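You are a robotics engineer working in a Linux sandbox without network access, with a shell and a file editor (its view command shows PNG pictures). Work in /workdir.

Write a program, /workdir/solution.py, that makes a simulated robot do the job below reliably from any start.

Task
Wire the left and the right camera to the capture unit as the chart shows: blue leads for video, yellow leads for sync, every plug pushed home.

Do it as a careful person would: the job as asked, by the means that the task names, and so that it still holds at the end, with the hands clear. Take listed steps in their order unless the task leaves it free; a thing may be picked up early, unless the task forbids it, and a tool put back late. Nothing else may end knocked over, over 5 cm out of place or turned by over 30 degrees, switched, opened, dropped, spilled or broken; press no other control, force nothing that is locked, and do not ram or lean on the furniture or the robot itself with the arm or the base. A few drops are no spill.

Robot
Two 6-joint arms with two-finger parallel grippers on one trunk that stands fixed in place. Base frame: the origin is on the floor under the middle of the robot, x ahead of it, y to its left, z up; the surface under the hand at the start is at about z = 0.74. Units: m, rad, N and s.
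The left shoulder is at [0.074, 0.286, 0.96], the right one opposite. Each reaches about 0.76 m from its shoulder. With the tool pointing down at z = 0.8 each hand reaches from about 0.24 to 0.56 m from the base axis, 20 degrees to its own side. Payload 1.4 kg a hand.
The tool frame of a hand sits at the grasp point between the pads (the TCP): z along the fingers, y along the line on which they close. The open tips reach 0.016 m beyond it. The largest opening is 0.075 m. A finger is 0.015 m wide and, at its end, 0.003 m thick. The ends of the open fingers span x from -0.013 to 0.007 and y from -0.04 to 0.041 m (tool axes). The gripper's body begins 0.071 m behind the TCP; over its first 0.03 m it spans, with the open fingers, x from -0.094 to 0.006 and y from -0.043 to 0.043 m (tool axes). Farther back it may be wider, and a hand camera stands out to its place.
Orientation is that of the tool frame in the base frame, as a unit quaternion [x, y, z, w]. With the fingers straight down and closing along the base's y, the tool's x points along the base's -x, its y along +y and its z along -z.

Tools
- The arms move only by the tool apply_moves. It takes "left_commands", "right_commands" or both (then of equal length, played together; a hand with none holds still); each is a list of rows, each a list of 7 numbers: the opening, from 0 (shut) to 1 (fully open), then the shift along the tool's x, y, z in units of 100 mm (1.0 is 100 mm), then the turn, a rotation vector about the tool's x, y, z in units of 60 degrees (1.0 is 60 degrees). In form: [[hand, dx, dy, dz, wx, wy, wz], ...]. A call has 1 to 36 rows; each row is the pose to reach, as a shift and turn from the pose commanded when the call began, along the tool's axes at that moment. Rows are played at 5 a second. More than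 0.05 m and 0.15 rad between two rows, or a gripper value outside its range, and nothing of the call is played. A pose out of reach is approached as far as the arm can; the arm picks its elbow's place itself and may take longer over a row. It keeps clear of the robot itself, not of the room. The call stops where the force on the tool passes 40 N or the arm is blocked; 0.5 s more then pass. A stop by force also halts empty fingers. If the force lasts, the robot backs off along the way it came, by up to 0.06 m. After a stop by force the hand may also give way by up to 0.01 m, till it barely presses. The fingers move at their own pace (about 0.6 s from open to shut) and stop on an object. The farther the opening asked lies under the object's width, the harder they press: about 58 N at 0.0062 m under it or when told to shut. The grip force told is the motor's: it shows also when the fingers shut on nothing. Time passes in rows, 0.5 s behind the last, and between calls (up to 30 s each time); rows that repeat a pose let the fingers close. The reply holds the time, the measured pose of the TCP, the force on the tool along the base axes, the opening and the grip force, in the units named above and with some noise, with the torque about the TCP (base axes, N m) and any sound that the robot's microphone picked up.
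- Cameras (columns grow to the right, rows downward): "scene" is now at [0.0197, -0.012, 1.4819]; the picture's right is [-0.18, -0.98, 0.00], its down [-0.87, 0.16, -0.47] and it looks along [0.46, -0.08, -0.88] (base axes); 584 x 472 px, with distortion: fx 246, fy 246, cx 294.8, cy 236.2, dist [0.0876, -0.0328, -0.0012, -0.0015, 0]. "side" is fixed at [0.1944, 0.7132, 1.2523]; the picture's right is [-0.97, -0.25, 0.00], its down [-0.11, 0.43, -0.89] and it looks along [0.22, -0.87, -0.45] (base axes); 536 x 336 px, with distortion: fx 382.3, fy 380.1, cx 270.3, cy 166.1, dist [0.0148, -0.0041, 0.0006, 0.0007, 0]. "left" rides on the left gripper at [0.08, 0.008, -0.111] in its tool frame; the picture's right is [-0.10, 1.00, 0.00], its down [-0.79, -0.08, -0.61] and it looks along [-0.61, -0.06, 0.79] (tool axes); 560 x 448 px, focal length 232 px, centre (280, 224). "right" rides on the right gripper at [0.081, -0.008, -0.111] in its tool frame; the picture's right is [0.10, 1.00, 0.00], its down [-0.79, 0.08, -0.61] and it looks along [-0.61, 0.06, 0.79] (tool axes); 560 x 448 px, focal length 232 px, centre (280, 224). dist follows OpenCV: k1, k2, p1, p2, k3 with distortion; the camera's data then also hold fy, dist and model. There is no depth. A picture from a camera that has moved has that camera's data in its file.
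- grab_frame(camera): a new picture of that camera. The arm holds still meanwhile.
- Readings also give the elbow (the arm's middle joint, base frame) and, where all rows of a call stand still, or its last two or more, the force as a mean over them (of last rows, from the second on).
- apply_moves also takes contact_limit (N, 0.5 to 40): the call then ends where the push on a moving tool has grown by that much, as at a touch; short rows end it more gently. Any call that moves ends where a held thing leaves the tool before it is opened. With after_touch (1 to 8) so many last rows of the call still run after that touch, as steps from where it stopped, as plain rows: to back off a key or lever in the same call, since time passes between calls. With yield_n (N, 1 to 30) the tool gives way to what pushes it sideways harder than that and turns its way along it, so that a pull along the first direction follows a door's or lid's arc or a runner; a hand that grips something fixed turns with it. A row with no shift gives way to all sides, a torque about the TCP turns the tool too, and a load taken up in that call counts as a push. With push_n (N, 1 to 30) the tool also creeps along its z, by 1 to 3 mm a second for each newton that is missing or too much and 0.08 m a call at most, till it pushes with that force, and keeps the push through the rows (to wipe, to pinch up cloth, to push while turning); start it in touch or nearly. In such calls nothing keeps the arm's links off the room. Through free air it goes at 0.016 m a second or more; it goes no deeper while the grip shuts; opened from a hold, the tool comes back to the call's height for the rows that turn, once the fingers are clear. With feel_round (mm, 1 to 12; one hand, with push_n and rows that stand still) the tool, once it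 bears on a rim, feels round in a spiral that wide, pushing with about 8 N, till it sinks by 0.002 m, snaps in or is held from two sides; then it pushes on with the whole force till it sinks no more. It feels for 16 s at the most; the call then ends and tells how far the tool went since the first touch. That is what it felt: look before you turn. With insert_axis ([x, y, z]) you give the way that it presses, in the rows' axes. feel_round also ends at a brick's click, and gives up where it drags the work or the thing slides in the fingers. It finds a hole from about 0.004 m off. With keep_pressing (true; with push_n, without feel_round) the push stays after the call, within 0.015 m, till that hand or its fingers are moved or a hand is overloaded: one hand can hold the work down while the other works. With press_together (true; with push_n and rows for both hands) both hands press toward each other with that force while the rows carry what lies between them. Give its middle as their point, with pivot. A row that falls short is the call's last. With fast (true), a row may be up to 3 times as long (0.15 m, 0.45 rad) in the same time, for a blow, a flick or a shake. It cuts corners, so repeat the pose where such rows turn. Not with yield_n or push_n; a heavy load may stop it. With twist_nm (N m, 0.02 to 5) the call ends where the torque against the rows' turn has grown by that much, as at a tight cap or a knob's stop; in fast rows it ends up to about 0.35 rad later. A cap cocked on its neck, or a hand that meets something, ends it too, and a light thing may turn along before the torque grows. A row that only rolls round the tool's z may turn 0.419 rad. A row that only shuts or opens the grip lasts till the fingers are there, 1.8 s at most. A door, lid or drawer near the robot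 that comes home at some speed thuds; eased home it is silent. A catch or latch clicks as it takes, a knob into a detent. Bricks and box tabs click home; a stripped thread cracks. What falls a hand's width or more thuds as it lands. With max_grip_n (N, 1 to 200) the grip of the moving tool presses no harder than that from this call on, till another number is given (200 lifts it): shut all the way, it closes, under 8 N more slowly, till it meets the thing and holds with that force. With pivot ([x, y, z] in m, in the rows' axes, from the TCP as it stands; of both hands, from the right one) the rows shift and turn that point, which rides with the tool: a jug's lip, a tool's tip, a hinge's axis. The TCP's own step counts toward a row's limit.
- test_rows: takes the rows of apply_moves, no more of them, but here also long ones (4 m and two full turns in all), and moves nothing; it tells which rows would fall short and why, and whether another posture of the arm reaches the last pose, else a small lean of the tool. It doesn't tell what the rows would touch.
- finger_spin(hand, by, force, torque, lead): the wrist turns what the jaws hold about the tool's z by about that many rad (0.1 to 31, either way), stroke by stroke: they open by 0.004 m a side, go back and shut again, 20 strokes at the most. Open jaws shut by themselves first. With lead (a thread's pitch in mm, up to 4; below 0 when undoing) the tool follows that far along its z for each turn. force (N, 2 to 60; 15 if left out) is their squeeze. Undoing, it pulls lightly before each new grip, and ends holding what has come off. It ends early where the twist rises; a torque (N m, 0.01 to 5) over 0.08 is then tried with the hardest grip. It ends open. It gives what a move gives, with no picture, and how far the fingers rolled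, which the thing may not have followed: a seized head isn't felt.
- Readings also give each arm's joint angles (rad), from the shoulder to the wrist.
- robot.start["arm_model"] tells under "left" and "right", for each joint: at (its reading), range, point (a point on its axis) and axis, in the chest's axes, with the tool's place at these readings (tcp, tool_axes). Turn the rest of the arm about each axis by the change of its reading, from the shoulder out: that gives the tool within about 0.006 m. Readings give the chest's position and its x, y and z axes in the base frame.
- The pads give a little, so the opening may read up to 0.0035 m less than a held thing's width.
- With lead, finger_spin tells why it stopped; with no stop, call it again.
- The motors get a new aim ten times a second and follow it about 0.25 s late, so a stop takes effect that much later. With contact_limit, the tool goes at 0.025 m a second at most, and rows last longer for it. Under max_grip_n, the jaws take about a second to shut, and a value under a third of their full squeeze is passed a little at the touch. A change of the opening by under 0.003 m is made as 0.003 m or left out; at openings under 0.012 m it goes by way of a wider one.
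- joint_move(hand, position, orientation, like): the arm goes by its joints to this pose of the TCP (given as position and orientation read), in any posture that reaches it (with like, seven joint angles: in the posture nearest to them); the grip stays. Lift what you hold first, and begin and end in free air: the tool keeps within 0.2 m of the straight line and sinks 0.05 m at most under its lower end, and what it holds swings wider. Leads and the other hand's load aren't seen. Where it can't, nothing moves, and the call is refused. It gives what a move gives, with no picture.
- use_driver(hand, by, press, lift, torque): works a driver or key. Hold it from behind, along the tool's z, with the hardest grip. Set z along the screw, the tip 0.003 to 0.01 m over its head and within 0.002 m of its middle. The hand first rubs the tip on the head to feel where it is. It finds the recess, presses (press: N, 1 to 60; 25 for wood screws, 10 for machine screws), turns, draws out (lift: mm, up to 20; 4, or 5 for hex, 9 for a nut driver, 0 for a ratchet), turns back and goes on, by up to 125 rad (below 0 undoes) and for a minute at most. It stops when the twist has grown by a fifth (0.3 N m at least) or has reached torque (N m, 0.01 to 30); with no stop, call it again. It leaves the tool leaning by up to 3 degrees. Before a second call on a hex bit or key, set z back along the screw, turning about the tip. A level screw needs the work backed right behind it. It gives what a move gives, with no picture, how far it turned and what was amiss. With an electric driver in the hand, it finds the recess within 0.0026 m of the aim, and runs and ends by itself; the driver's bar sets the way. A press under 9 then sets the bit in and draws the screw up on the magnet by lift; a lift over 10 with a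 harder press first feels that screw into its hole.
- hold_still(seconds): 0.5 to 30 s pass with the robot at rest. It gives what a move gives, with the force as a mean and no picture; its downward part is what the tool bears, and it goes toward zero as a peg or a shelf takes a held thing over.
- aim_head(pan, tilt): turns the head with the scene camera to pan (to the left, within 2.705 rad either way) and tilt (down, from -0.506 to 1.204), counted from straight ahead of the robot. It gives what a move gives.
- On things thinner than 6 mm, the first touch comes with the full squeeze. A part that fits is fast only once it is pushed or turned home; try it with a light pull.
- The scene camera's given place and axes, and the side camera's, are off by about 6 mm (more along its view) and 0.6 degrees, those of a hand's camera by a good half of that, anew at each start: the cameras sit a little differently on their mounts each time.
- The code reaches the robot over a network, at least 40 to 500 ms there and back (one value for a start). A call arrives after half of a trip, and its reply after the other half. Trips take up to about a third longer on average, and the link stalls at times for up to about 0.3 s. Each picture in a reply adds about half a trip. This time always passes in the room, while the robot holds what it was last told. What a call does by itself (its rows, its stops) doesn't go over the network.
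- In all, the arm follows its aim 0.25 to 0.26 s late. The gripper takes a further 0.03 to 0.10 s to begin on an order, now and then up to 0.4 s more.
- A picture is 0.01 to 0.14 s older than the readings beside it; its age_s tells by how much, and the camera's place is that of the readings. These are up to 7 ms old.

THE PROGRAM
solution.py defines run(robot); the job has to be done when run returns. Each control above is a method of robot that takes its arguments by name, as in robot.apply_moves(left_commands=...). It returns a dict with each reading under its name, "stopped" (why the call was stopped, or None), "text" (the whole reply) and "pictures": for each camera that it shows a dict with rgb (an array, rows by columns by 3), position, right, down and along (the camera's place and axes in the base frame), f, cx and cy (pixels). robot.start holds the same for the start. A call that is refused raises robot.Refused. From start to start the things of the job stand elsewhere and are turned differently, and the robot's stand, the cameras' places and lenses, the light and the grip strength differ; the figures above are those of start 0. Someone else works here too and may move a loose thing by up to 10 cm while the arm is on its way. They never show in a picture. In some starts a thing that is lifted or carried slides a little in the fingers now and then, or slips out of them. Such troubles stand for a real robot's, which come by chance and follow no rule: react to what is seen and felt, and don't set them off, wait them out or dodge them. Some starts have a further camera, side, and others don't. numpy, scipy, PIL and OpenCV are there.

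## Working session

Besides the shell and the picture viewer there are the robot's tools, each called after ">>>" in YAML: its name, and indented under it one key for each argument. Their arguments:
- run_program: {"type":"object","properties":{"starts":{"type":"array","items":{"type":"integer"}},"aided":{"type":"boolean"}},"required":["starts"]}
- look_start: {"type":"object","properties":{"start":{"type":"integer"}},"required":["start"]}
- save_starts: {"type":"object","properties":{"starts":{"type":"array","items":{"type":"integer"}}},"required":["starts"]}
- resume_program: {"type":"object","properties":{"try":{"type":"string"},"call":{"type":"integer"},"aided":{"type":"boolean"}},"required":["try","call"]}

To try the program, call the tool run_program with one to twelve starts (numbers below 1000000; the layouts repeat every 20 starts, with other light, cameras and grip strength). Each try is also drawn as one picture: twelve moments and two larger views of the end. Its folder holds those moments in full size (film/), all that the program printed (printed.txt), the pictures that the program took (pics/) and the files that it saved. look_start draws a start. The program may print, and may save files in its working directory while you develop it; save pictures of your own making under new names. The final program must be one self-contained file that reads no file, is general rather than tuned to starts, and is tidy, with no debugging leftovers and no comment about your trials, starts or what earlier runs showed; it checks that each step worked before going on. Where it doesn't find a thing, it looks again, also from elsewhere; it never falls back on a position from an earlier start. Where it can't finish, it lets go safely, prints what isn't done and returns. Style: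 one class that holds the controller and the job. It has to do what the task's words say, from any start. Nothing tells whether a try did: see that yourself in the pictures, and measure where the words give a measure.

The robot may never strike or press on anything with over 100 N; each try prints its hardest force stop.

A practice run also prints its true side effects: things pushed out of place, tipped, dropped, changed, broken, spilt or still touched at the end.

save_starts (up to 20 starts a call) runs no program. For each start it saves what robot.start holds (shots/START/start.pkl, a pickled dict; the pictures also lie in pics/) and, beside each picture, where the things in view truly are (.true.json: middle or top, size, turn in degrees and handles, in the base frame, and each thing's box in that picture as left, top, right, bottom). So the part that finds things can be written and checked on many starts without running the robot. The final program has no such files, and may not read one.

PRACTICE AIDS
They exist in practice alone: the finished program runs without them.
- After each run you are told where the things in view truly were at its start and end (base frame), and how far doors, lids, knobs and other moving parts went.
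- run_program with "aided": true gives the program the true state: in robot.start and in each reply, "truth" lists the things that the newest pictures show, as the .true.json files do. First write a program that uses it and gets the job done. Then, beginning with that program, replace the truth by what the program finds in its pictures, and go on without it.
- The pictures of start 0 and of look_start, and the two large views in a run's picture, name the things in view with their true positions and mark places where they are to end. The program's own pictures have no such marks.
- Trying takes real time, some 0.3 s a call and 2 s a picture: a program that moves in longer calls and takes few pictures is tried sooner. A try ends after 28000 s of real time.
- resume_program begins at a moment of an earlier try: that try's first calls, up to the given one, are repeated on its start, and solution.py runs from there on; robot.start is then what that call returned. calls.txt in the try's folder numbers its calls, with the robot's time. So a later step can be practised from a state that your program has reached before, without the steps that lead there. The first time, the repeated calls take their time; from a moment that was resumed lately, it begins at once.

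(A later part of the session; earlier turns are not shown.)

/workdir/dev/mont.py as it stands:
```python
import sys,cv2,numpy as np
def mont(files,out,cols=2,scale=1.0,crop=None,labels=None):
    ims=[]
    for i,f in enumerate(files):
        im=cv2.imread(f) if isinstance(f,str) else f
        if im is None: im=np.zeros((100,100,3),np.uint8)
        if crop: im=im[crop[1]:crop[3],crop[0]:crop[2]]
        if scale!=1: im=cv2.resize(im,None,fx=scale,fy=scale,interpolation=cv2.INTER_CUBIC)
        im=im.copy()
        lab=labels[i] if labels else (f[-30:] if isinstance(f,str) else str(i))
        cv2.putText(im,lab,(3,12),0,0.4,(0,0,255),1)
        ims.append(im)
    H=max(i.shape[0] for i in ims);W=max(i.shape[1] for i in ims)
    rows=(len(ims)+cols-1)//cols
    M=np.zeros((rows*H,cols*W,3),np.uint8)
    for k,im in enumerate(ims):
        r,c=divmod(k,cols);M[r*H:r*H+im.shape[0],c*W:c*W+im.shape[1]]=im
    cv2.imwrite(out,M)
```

View /workdir/view/a.png

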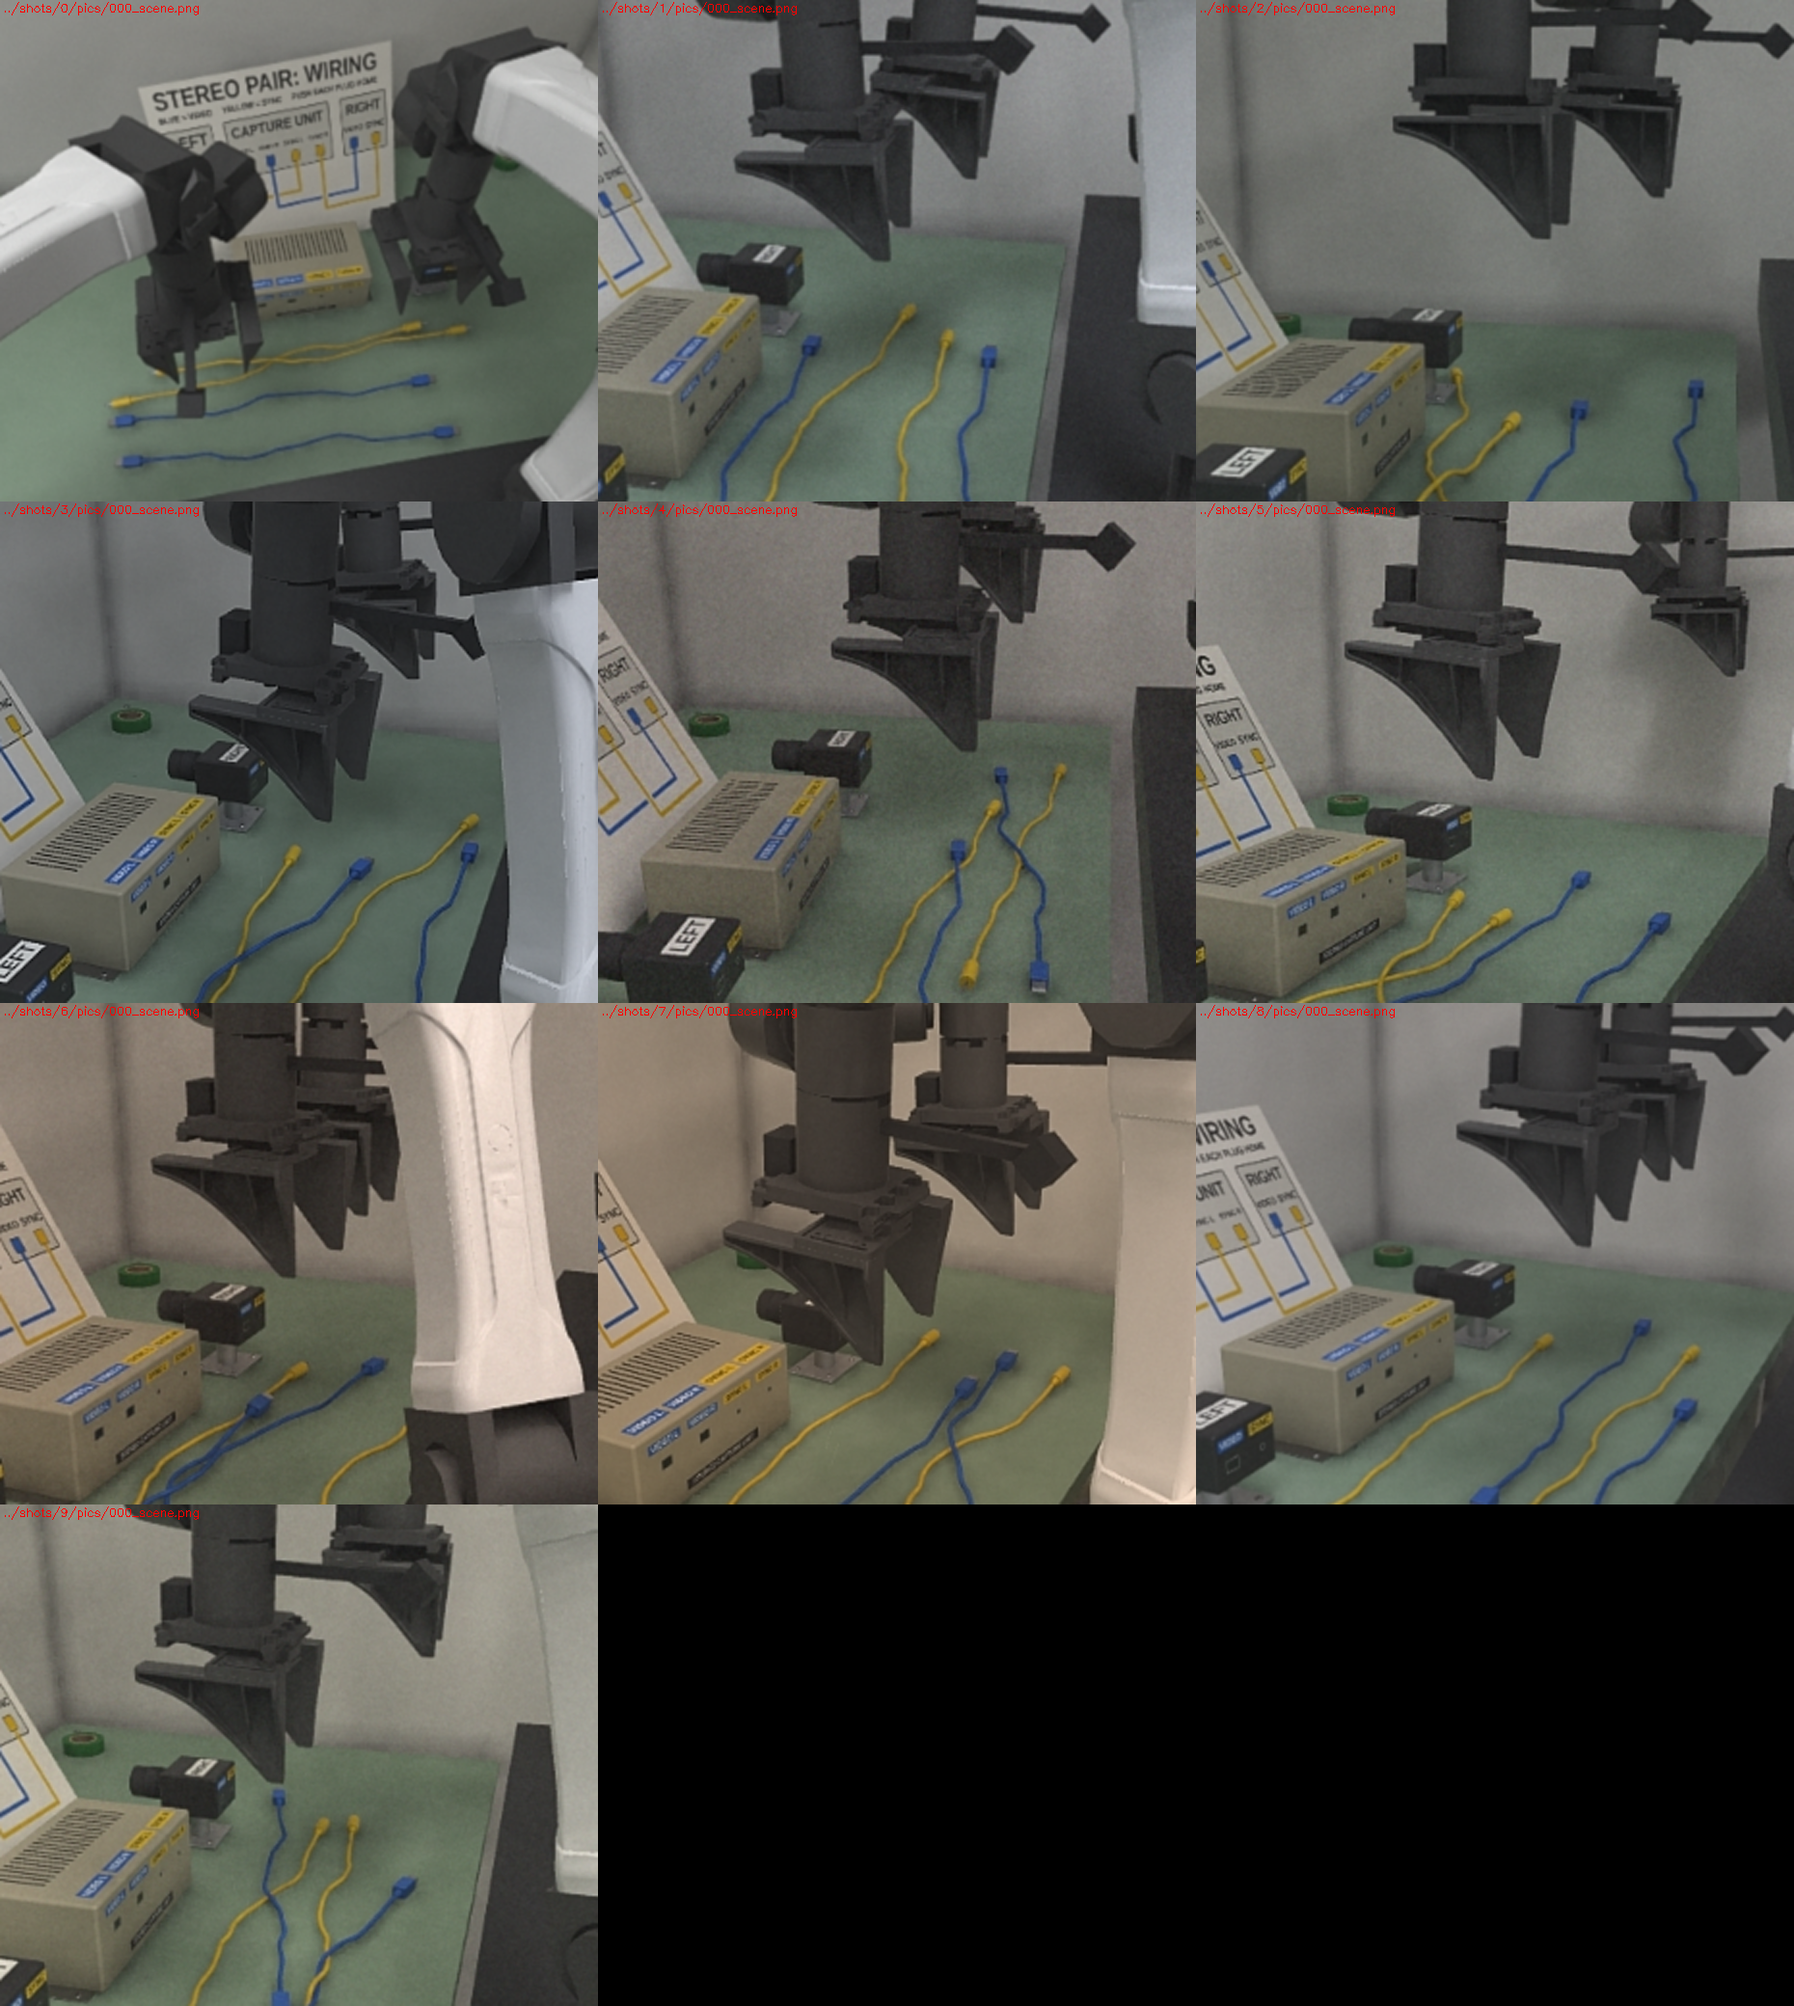

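View /workdir/view/b.png

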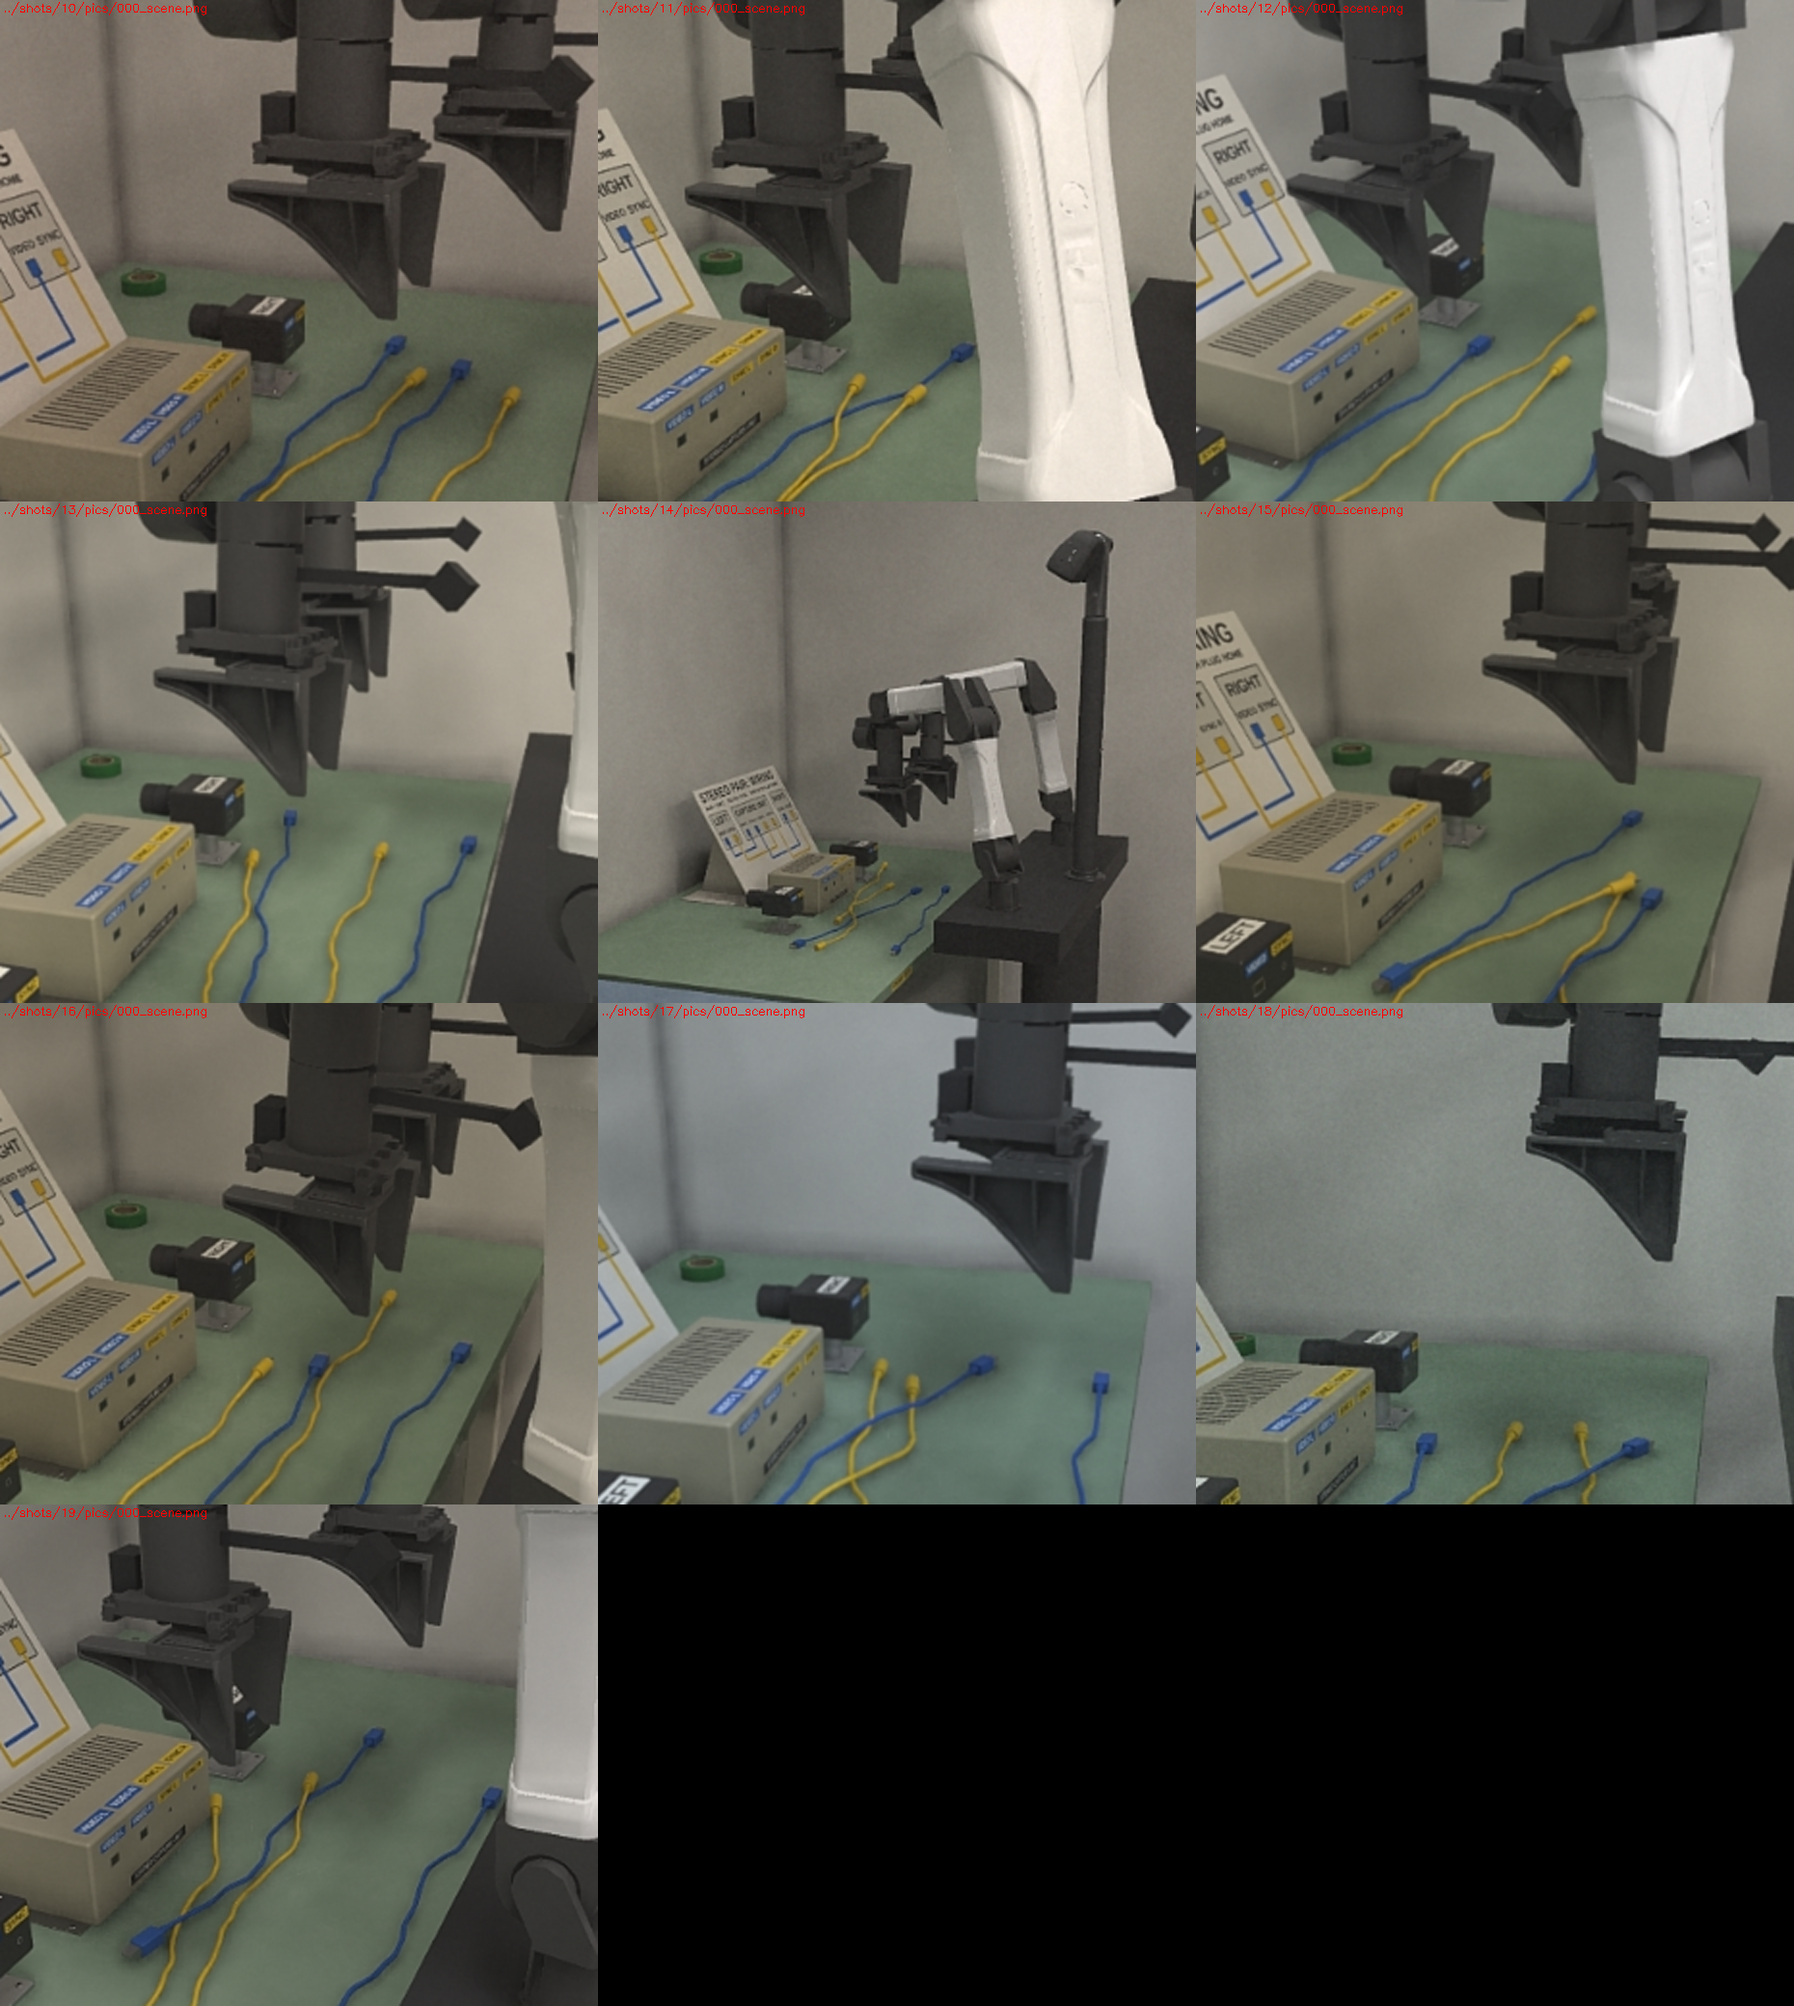

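```bash
cd /workdir; python3 -c "
import pickle,numpy as np
np.set_printoptions(precision=3,suppress=True,linewidth=200)
for i in range(20):
    d=pickle.load(open(f'shots/{i}/start.pkl','rb'))
    print(i,list(d['pictures']),d.get('head pan, tilt'),d['left_position'],d['right_position'],d['chest position'])
    for c,p in d['pictures'].items():
        if c in('scene','side'): print('    ',c,p['position'],p['along'],p['f'],p['rgb'].shape,p.get('model'))
        elif c=='left': print('    ',c,p['f'],p['rgb'].shape,p.get('model'),p.get('dist'))
"
```

```text
0 ['scene', 'right', 'left', 'side'] [-0.18, 1.086] [0.2734, 0.0429, 0.9944] [0.3212, -0.2335, 0.9934] [-0.0, 0.0001, 0.96]
     scene [ 0.02  -0.012  1.482] [ 0.459 -0.084 -0.885] 246.0 (472, 584, 3) radial
     left 231.8 (448, 560, 3) None None
     side [0.194 0.713 1.252] [ 0.222 -0.866 -0.449] 382.3 (336, 536, 3) radial
1 ['scene', 'right', 'left', 'side'] None [0.2941, 0.1555, 0.9936] [0.2634, -0.0825, 0.9927] [0.0, 0.0, 0.9599]
     scene [0.152 0.837 1.21 ] [ 0.185 -0.891 -0.414] 515.2 (472, 584, 3) radial
     left 231.8 (448, 560, 3) None None
     side [0.123 0.289 2.098] [ 0.191 -0.199 -0.961] 452.3 (336, 536, 3) radial
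2 ['scene', 'right', 'left', 'side'] None [0.3256, 0.2276, 0.9924] [0.2671, -0.0618, 0.9927] [-0.0001, 0.0001, 0.9602]
     scene [0.214 0.996 1.086] [ 0.201 -0.947 -0.249] 583.6 (472, 584, 3) radial
     left 231.8 (448, 560, 3) None None
     side [-0.938  2.346  1.931] [ 0.453 -0.803 -0.386] 452.3 (336, 536, 3) radial
3 ['scene', 'right', 'left', 'side'] None [0.2691, 0.0577, 0.9945] [0.2808, -0.278, 0.9927] [0.0, 0.0001, 0.9601]
     scene [0.089 0.681 1.27 ] [ 0.282 -0.838 -0.467] 505.8 (472, 584, 3) radial
     left 231.8 (448, 560, 3) None None
     side [ 0.231 -0.025  1.798] [ 0.129 -0.062 -0.99 ] 360.2 (336, 536, 3) radial
4 ['scene', 'right', 'left', 'side'] None [0.3043, 0.1414, 0.9932] [0.2952, -0.1559, 1.0161] [0.0, -0.0001, 0.96]
     scene [0.223 0.832 1.214] [ 0.181 -0.887 -0.425] 494.1 (472, 584, 3) radial
     left 231.8 (448, 560, 3) None None
     side [0.068 0.141 2.152] [ 0.229 -0.137 -0.964] 452.3 (336, 536, 3) radial
5 ['scene', 'right', 'left', 'side'] None [0.3018, 0.2531, 0.9925] [0.287, -0.4162, 0.9891] [0.0002, 0.0001, 0.9598]
     scene [0.029 0.9   1.118] [ 0.394 -0.877 -0.275] 541.1 (472, 584, 3) radial
     left 231.8 (448, 560, 3) None None
     side [ 0.196 -0.224  1.84 ] [ 0.188  0.295 -0.937] 452.3 (336, 536, 3) radial
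6 ['scene', 'right', 'left', 'side'] None [0.2699, 0.043, 0.9954] [0.293, -0.1588, 0.9921] [-0.0001, -0.0001, 0.9599]
     scene [-0.01   0.721  1.179] [ 0.367 -0.857 -0.362] 543.2 (472, 584, 3) radial
     left 231.8 (448, 560, 3) None None
     side [ 0.481 -0.18   1.762] [-0.088  0.149 -0.985] 396.3 (336, 536, 3) radial
7 ['scene', 'right', 'left', 'side'] None [0.2925, 0.1578, 0.9926] [0.3109, -0.117, 0.9934] [0.0, 0.0, 0.9601]
     scene [0.027 0.672 1.239] [ 0.417 -0.799 -0.433] 505.2 (472, 584, 3) radial
     left 231.8 (448, 560, 3) None None
     side [0.671 0.077 1.715] [-0.293 -0.114 -0.949] 336.0 (336, 536, 3) radial
8 ['scene', 'right', 'left', 'side'] None [0.2962, 0.1525, 0.9927] [0.3133, -0.111, 0.9935] [-0.0001, -0.0, 0.9603]
     scene [0.058 0.84  1.152] [ 0.4   -0.847 -0.351] 514.8 (472, 584, 3) radial
     left 231.8 (448, 560, 3) None None
     side [0.668 0.233 1.747] [-0.279 -0.197 -0.94 ] 374.9 (336, 536, 3) radial
9 ['scene', 'right', 'left', 'side'] None [0.3134, 0.1163, 0.9941] [0.2415, -0.1227, 1.032] [0.0001, 0.0, 0.9599]
     scene [0.143 0.783 1.223] [ 0.222 -0.876 -0.429] 503.0 (472, 584, 3) radial
     left 231.8 (448, 560, 3) None None
     side [0.652 0.054 1.757] [-0.306 -0.093 -0.948] 342.2 (336, 536, 3) radial
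10 ['scene', 'right', 'left', 'side'] None [0.3329, 0.2165, 0.9926] [0.2683, -0.0249, 0.9937] [-0.0001, 0.0001, 0.96]
     scene [0.193 0.843 1.189] [ 0.303 -0.876 -0.376] 549.0 (472, 584, 3) radial
     left 231.8 (448, 560, 3) None None
     side [0.52  0.15  1.798] [-0.091 -0.017 -0.996] 286.4 (336, 536, 3) radial
11 ['scene', 'right', 'left', 'side'] None [0.2727, 0.0419, 0.9944] [0.2886, -0.271, 1.0212] [0.0, -0.0002, 0.9601]
     scene [0.01  0.651 1.207] [ 0.342 -0.854 -0.393] 542.0 (472, 584, 3) radial
     left 231.8 (448, 560, 3) None None
     side [0.229 0.093 1.768] [ 0.12  -0.223 -0.967] 390.0 (336, 536, 3) radial
12 ['scene', 'right', 'left', 'side'] None [0.3053, 0.1302, 0.9947] [0.302, -0.1457, 0.9938] [0.0, 0.0, 0.9601]
     scene [-0.029  0.723  1.27 ] [ 0.388 -0.795 -0.467] 516.7 (472, 584, 3) radial
     left 231.8 (448, 560, 3) None None
     side [ 0.608 -0.064  2.108] [-0.207  0.06  -0.977] 452.3 (336, 536, 3) radial
13 ['scene', 'right', 'left', 'side'] None [0.2835, 0.1777, 0.9932] [0.3088, -0.1215, 0.9938] [0.0001, 0.0001, 0.9601]
     scene [0.122 0.793 1.191] [ 0.255 -0.887 -0.386] 490.4 (472, 584, 3) radial
     left 231.8 (448, 560, 3) None None
     side [ 0.51  -0.119  2.131] [-0.102  0.108 -0.989] 452.3 (336, 536, 3) radial
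14 ['scene', 'right', 'left', 'side'] None [0.3067, 0.1324, 0.9943] [0.3032, -0.136, 0.9933] [-0.0, 0.0, 0.96]
     scene [-0.479  2.53   1.51 ] [ 0.31  -0.924 -0.223] 622.1 (472, 584, 3) radial
     left 231.8 (448, 560, 3) None None
     side [ 0.205 -0.285  1.777] [ 0.245  0.273 -0.93 ] 452.3 (336, 536, 3) radial
15 ['scene', 'right', 'left', 'side'] None [0.268, 0.0633, 0.9949] [0.3192, -0.2323, 0.9933] [0.0001, 0.0, 0.96]
     scene [0.148 0.719 1.178] [ 0.31  -0.872 -0.379] 507.5 (472, 584, 3) radial
     left 231.8 (448, 560, 3) None None
     side [0.209 0.094 1.787] [ 0.209 -0.193 -0.959] 393.7 (336, 536, 3) radial
16 ['scene', 'right', 'left', 'side'] None [0.2593, 0.0862, 0.9932] [0.2832, -0.1754, 0.9926] [0.0, -0.0, 0.9599]
     scene [0.06  0.732 1.272] [ 0.325 -0.829 -0.456] 536.7 (472, 584, 3) radial
     left 231.8 (448, 560, 3) None None
     side [ 0.498 -0.085  1.83 ] [-0.068  0.04  -0.997] 345.4 (336, 536, 3) radial
17 ['scene', 'right', 'left', 'side'] None [0.2741, 0.0247, 0.9957] [0.3149, -0.2434, 0.9925] [-0.0, -0.0, 0.96]
     scene [0.213 0.709 1.196] [ 0.237 -0.895 -0.379] 550.2 (472, 584, 3) radial
     left 231.8 (448, 560, 3) None None
     side [0.273 0.056 1.762] [ 0.173 -0.167 -0.971] 386.0 (336, 536, 3) radial
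18 ['scene', 'right', 'left', 'side'] None [0.2627, 0.0834, 0.9936] [0.2955, -0.1502, 0.9935] [0.0, -0.0001, 0.9598]
     scene [0.22  0.918 1.101] [ 0.186 -0.952 -0.244] 622.1 (472, 584, 3) radial
     left 231.8 (448, 560, 3) None None
     side [ 0.552 -0.008  1.824] [-0.119  0.046 -0.992] 325.4 (336, 536, 3) radial
19 ['scene', 'right', 'left', 'side'] None [0.3092, 0.2483, 0.9932] [0.2681, -0.0282, 0.994] [-0.0, -0.0001, 0.9599]
     scene [0.026 0.854 1.284] [ 0.324 -0.795 -0.512] 536.7 (472, 584, 3) radial
     left 231.8 (448, 560, 3) None None
     side [0.502 0.152 1.807] [-0.153 -0.067 -0.986] 340.8 (336, 536, 3) radial
```

```bash
cd /workdir/dev; python3 -c "
from mont import *
mont([f'../shots/{i}/pics/000_left.png' for i in (1,4,9,15)],'../view/a.png',cols=2,scale=1.5)
"; cd ..; python3 -c "
import json,glob
for i in range(20):
    seen={}
    for f in glob.glob(f'shots/{i}/pics/*.true.json'):
        for t in json.load(open(f))['things']:
            seen[(t['name'],tuple(t['centre']))]=t
    print(i, set(k[0] for k in seen)-{'video lead','sync lead','video plug','sync plug'})
    print('   ',' | '.join('%s %.3f %.3f %.3f y%d t%d'%(k[0][0],*k[1],t['yaw'],t['tilt']) for k,t in seen.items() if 'plug' in k[0]))
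"
```

```text
0 set()
    v 0.263 0.208 0.747 y-5 t90 | v 0.222 -0.288 0.747 y175 t90 | s 0.367 0.223 0.747 y4 t90 | s 0.423 -0.295 0.747 y-175 t90 | v 0.333 0.219 0.747 y-2 t90 | v 0.316 -0.278 0.747 y178 t90 | s 0.411 0.151 0.747 y177 t90 | s 0.401 -0.371 0.747 y1 t91
1 set()
    v 0.233 0.348 0.747 y2 t90 | v 0.249 -0.149 0.747 y-178 t90 | s 0.294 0.334 0.747 y1 t90 | s 0.302 -0.188 0.747 y-179 t90 | v 0.435 0.358 0.747 y3 t90 | v 0.450 -0.139 0.747 y-178 t90 | s 0.394 0.263 0.747 y8 t90 | s 0.361 -0.256 0.747 y173 t90
2 set()
    v 0.234 0.285 0.747 y-1 t90 | v 0.229 -0.212 0.747 y179 t90 | s 0.422 0.469 0.747 y6 t90 | s 0.405 -0.052 0.747 y178 t90 | v 0.342 0.387 0.747 y-3 t90 | v 0.344 -0.109 0.747 y-180 t90 | s 0.350 0.281 0.747 y32 t90 | s 0.499 -0.210 0.747 y-163 t88
3 set()
    v 0.229 0.154 0.747 y-1 t90 | v 0.220 -0.343 0.747 y179 t90 | s 0.318 0.088 0.747 y6 t90 | s 0.234 -0.423 0.747 y165 t90 | v 0.432 0.223 0.747 y-5 t90 | v 0.330 -0.262 0.747 y169 t90 | s 0.383 0.254 0.747 y-174 t92 | s 0.414 -0.267 0.747 y3 t92
4 set()
    v 0.247 0.112 0.747 y4 t90 | v 0.329 -0.374 0.747 y-170 t90 | s 0.308 0.120 0.747 y-1 t90 | s 0.252 -0.400 0.747 y174 t90 | v 0.331 0.364 0.747 y2 t90 | v 0.353 -0.133 0.747 y-174 t88 | s 0.406 0.256 0.747 y-9 t90 | s 0.327 -0.260 0.747 y171 t90
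5 set()
    v 0.304 0.386 0.747 y-2 t90 | v 0.285 -0.111 0.747 y178 t90 | s 0.388 0.414 0.747 y12 t90 | s 0.510 -0.092 0.747 y-169 t90 | v 0.479 0.266 0.748 y-25 t87 | v 0.409 -0.219 0.747 y-178 t90 | s 0.511 0.447 0.747 y13 t90 | s 0.440 -0.057 0.747 y175 t90
6 set()
    v 0.343 0.296 0.747 y8 t90 | v 0.426 -0.187 0.749 y178 t90 | s 0.311 0.217 0.747 y-5 t90 | s 0.265 -0.303 0.747 y175 t90 | v 0.456 0.141 0.747 y-12 t90 | v 0.354 -0.345 0.747 y169 t90 | s 0.408 0.217 0.747 y5 t90 | s 0.429 -0.298 0.747 y173 t90
7 set()
    v 0.271 0.173 0.747 y6 t90 | v 0.384 -0.303 0.747 y-179 t90 | s 0.349 0.220 0.747 y4 t90 | s 0.315 -0.295 0.747 y177 t90 | v 0.392 0.280 0.747 y1 t90 | v 0.398 -0.217 0.747 y-179 t90 | s 0.503 0.202 0.747 y-1 t90 | s 0.491 -0.320 0.747 y179 t90
8 set()
    v 0.304 0.411 0.747 y-3 t90 | v 0.276 -0.085 0.747 y177 t90 | s 0.351 0.274 0.747 y-4 t90 | s 0.313 -0.247 0.747 y176 t90 | v 0.376 0.180 0.747 y2 t90 | v 0.394 -0.317 0.747 y-178 t90 | s 0.492 0.314 0.747 y-1 t90 | s 0.483 -0.207 0.747 y179 t90
9 set()
    v 0.332 0.323 0.747 y-5 t90 | v 0.258 -0.165 0.747 y164 t90 | s 0.288 0.195 0.747 y12 t90 | s 0.345 -0.322 0.747 y-173 t90 | v 0.327 0.092 0.747 y16 t90 | v 0.458 -0.387 0.747 y-165 t90 | s 0.416 0.214 0.747 y-4 t90 | s 0.381 -0.305 0.747 y180 t90
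10 set()
    v 0.423 0.251 0.747 y-6 t90 | v 0.373 -0.243 0.747 y174 t90 | s 0.356 0.336 0.747 y-5 t90 | s 0.309 -0.184 0.747 y175 t90 | v 0.510 0.201 0.747 y-6 t90 | v 0.460 -0.294 0.747 y174 t90 | s 0.518 0.306 0.747 y-11 t90 | s 0.414 -0.205 0.747 y169 t90
11 set()
    v 0.223 0.070 0.747 y2 t90 | v 0.244 -0.426 0.747 y-178 t90 | s 0.418 0.228 0.747 y1 t90 | s 0.369 -0.292 0.747 y175 t90 | v 0.477 0.059 0.747 y-8 t90 | v 0.362 -0.421 0.747 y169 t90 | s 0.357 0.222 0.747 y3 t90 | s 0.438 -0.293 0.748 y-171 t87
12 set()
    v 0.246 0.193 0.747 y-1 t90 | v 0.239 -0.304 0.747 y179 t90 | s 0.328 0.345 0.747 y4 t90 | s 0.336 -0.176 0.747 y177 t90 | v 0.488 0.314 0.747 y-6 t90 | v 0.439 -0.180 0.747 y174 t90 | s 0.429 0.206 0.747 y-8 t90 | s 0.359 -0.311 0.747 y173 t90
13 set()
    v 0.259 0.194 0.747 y-5 t90 | v 0.216 -0.301 0.747 y175 t90 | s 0.297 0.270 0.747 y2 t90 | s 0.317 -0.251 0.747 y-178 t90 | v 0.360 0.154 0.747 y11 t90 | v 0.456 -0.333 0.747 y-169 t90 | s 0.352 0.324 0.747 y12 t90 | s 0.460 -0.187 0.747 y-168 t90
14 set()
    v 0.283 0.306 0.747 y5 t90 | v 0.325 -0.190 0.747 y-175 t90 | s 0.441 0.336 0.747 y-9 t90 | s 0.464 -0.173 0.747 y168 t90 | v 0.490 0.332 0.747 y-11 t90 | v 0.390 -0.156 0.747 y169 t90 | s 0.475 0.148 0.747 y8 t90 | s 0.547 -0.369 0.747 y-172 t90
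15 set()
    v 0.380 0.261 0.747 y-4 t90 | v 0.301 -0.230 0.747 y173 t90 | s 0.323 0.255 0.747 y-2 t90 | s 0.334 -0.265 0.747 y178 t90 | v 0.486 0.014 0.747 y-13 t90 | v 0.372 -0.470 0.747 y167 t90 | s 0.484 0.250 0.747 y-7 t90 | s 0.334 -0.233 0.755 y139 t95
16 set()
    v 0.312 0.191 0.747 y-5 t90 | v 0.271 -0.304 0.747 y175 t90 | s 0.375 0.103 0.747 y2 t90 | s 0.391 -0.419 0.747 y-178 t90 | v 0.405 0.280 0.747 y-1 t90 | v 0.409 -0.217 0.747 y-176 t90 | s 0.479 0.334 0.747 y-2 t90 | s 0.463 -0.188 0.747 y178 t90
17 set()
    v 0.261 0.154 0.747 y1 t90 | v 0.271 -0.343 0.747 y-179 t90 | s 0.389 0.183 0.747 y13 t90 | s 0.506 -0.325 0.747 y-173 t90 | v 0.525 0.114 0.747 y1 t90 | v 0.400 -0.361 0.747 y158 t90 | s 0.447 0.215 0.747 y23 t90 | s 0.461 -0.288 0.747 y-166 t90
18 set()
    v 0.344 0.288 0.747 y14 t90 | v 0.295 -0.190 0.748 y154 t87 | s 0.267 0.278 0.747 y1 t90 | s 0.353 -0.234 0.747 y-171 t90 | v 0.461 0.334 0.747 y4 t90 | v 0.495 -0.162 0.747 y-176 t90 | s 0.422 0.302 0.747 y0 t90 | s 0.419 -0.220 0.747 y180 t90
19 set()
    v 0.249 0.316 0.747 y-4 t90 | v 0.213 -0.180 0.747 y176 t90 | s 0.391 0.462 0.747 y1 t90 | s 0.490 -0.045 0.747 y-155 t90 | v 0.431 0.213 0.747 y-14 t88 | v 0.386 -0.280 0.747 y177 t90 | s 0.345 0.381 0.747 y7 t90 | s 0.414 -0.136 0.747 y-168 t88
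```

View /workdir/view/a.png

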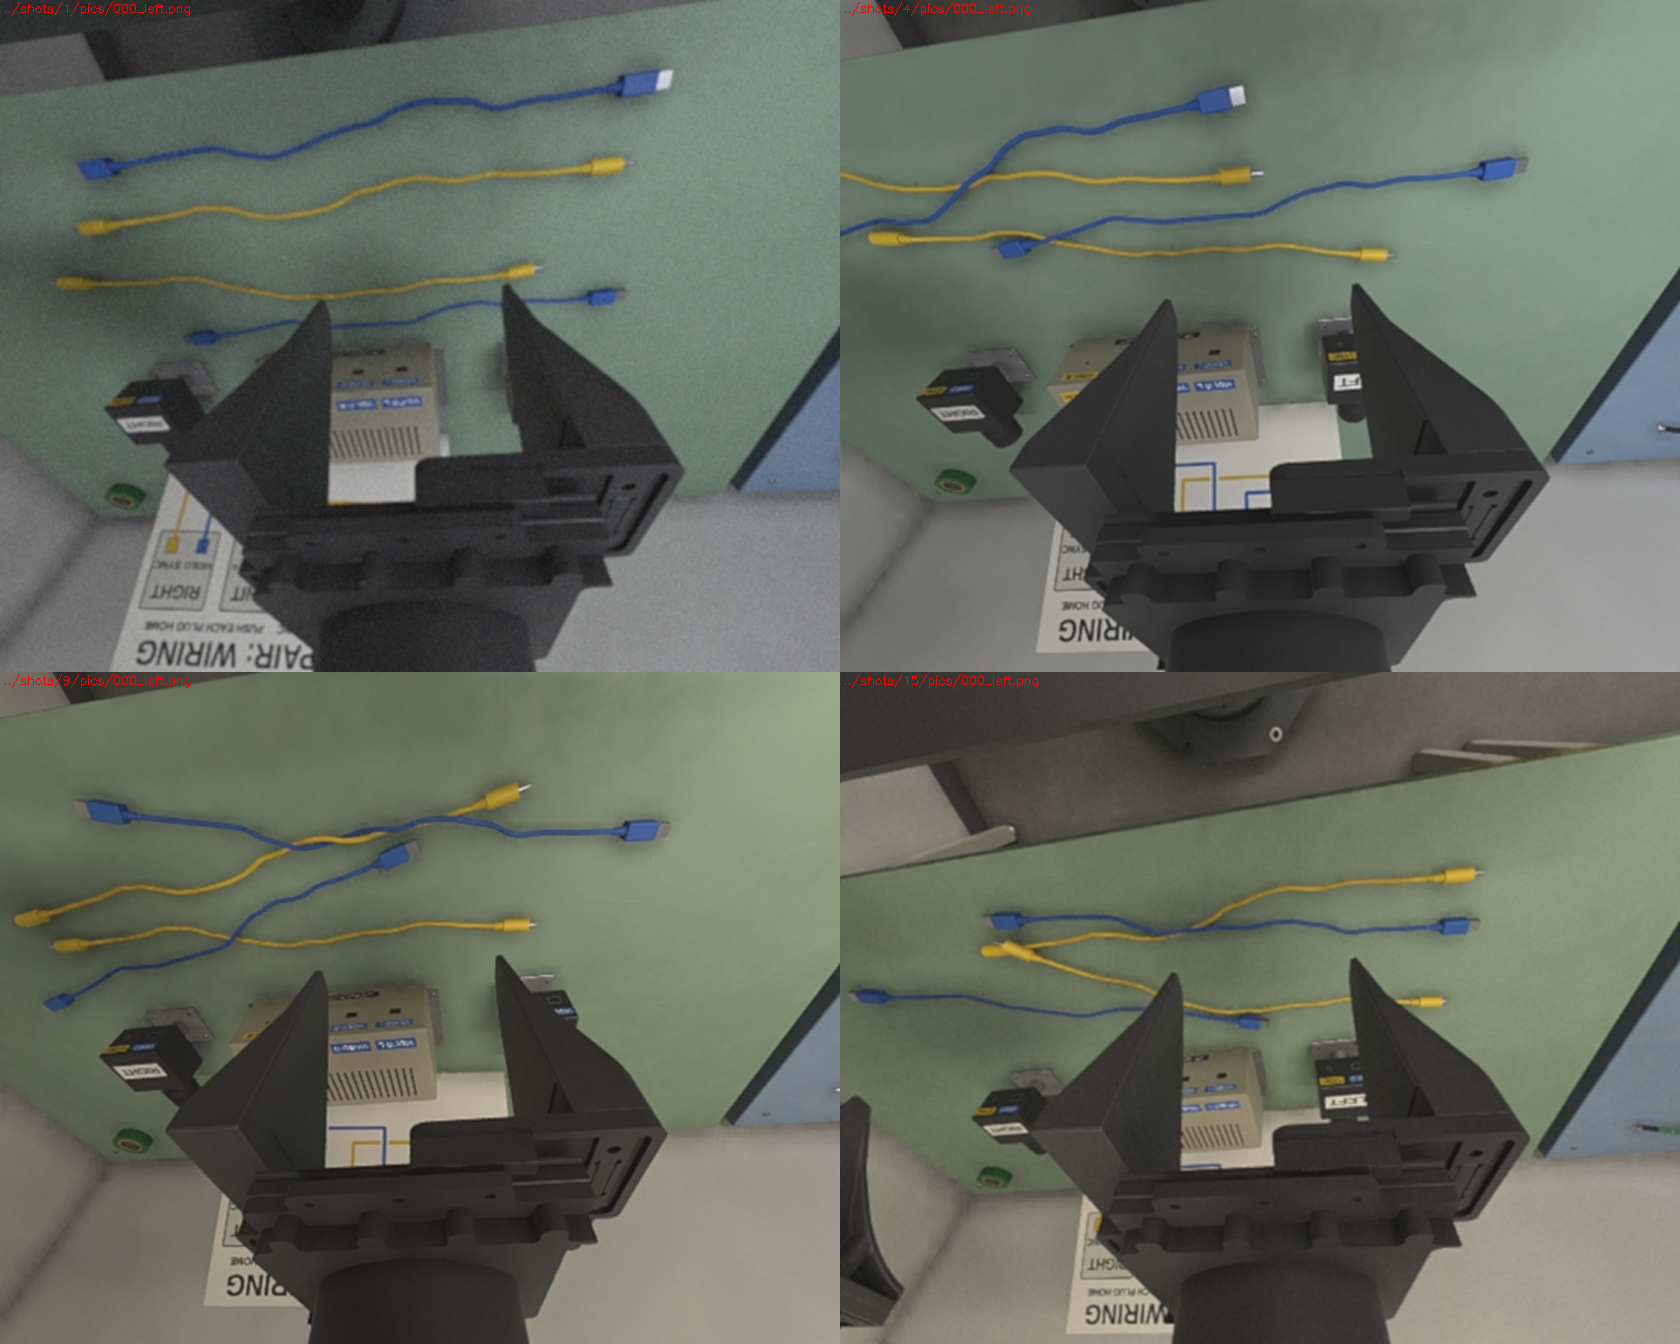

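```bash
cd /workdir; cat > dev/base.py <<'E'
import time, pickle
import numpy as np, cv2
from scipy.spatial.transform import Rotation as Rot
np.set_printoptions(precision=4,suppress=True,linewidth=200)
def tool_R(yaw,pitch,roll=0):
    R0=np.diag([-1.,1,-1])
    return Rot.from_euler('z',yaw,degrees=True).as_matrix()@Rot.from_euler('x',roll,degrees=True).as_matrix()@Rot.from_euler('y',-pitch,degrees=True).as_matrix()@R0
class B:
    def __init__(s,robot):
        s.r=robot; s.st=robot.start; s.g={'left':1.,'right':1.}; s.log=[]
    def pose(s,h):
        return np.array(s.st[h+'_position']),Rot.from_quat(s.st[h+'_orientation']).as_matrix()
    def rows(s,h,p,R,step=0.04,astep=0.14,hold=1):
        p0,R0=s.pose(h)
        d=R0.T@(np.array(p)-p0); w=Rot.from_matrix(R0.T@R).as_rotvec()
        n=int(max(1,np.ceil(np.linalg.norm(d)/step),np.ceil(np.linalg.norm(w)/astep)))
        return [[s.g[h],*(d*min(1,k/n)*10),*(w*min(1,k/n)/np.radians(60))] for k in range(1,n+1+hold)]
    def call(s,name,**kw):
        t=time.time(); r=getattr(s.r,name)(**kw)
        if 'left_position' in r: s.st=r
        s.log.append((name,kw,r))
        print(name,'%.1fs'%(time.time()-t),'t',r.get('time'),'stopped',r.get('stopped'),list(r.get('pictures',{})))
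        return r
    def go(s,h,p,R,**kw):
        r=s.call('apply_moves',**{h+'_commands':s.rows(h,p,R)},**kw)
        p1,R1=s.pose(h)
        print('   err',(p1-p)*1000,np.degrees(Rot.from_matrix(R1@R.T).as_rotvec()),'F',r[h+'_contact_force'],'q',r[h+'_joint angles'])
        return r
    def save(s):
        pickle.dump(s.log,open('log.pkl','wb'))
E
cat dev/base.py > solution.py; cat >> solution.py <<'E'
def run(robot):
    b=B(robot)
    r=b.go('left',np.array([0.33,0.25,0.95]),tool_R(0,30)); print(r['text']); print(r.keys())
    b.go('right',np.array([0.36,-0.10,0.90]),tool_R(0,30))
    r=b.call('grab_frame',camera='right'); print(r['text']); print(r.keys())
    b.go('right',np.array([0.42,-0.10,0.80]),tool_R(0,30))
    b.call('grab_frame',camera='right')
    b.go('left',np.array([0.42,0.15,0.80]),tool_R(0,30))
    b.call('grab_frame',camera='left')
    b.go('right',np.array([0.42,-0.30,0.80]),tool_R(0,30))
    b.call('grab_frame',camera='right')
    b.go('right',np.array([0.32,-0.28,0.85]),tool_R(-45,30))
    b.go('right',np.array([0.316,-0.278,0.78]),tool_R(-90,30))
    b.call('grab_frame',camera='right')
    b.go('left',np.array([0.33,0.22,0.85]),tool_R(45,30))
    b.go('left',np.array([0.333,0.219,0.78]),tool_R(90,30))
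    b.call('grab_frame',camera='left')
    r=b.call('test_rows',left_commands=[[1,0,0,-1,0,0,0],[1,0,0,-6,0,0,0]]); print(r)
    b.save()
E
```

```text
(no output)
```

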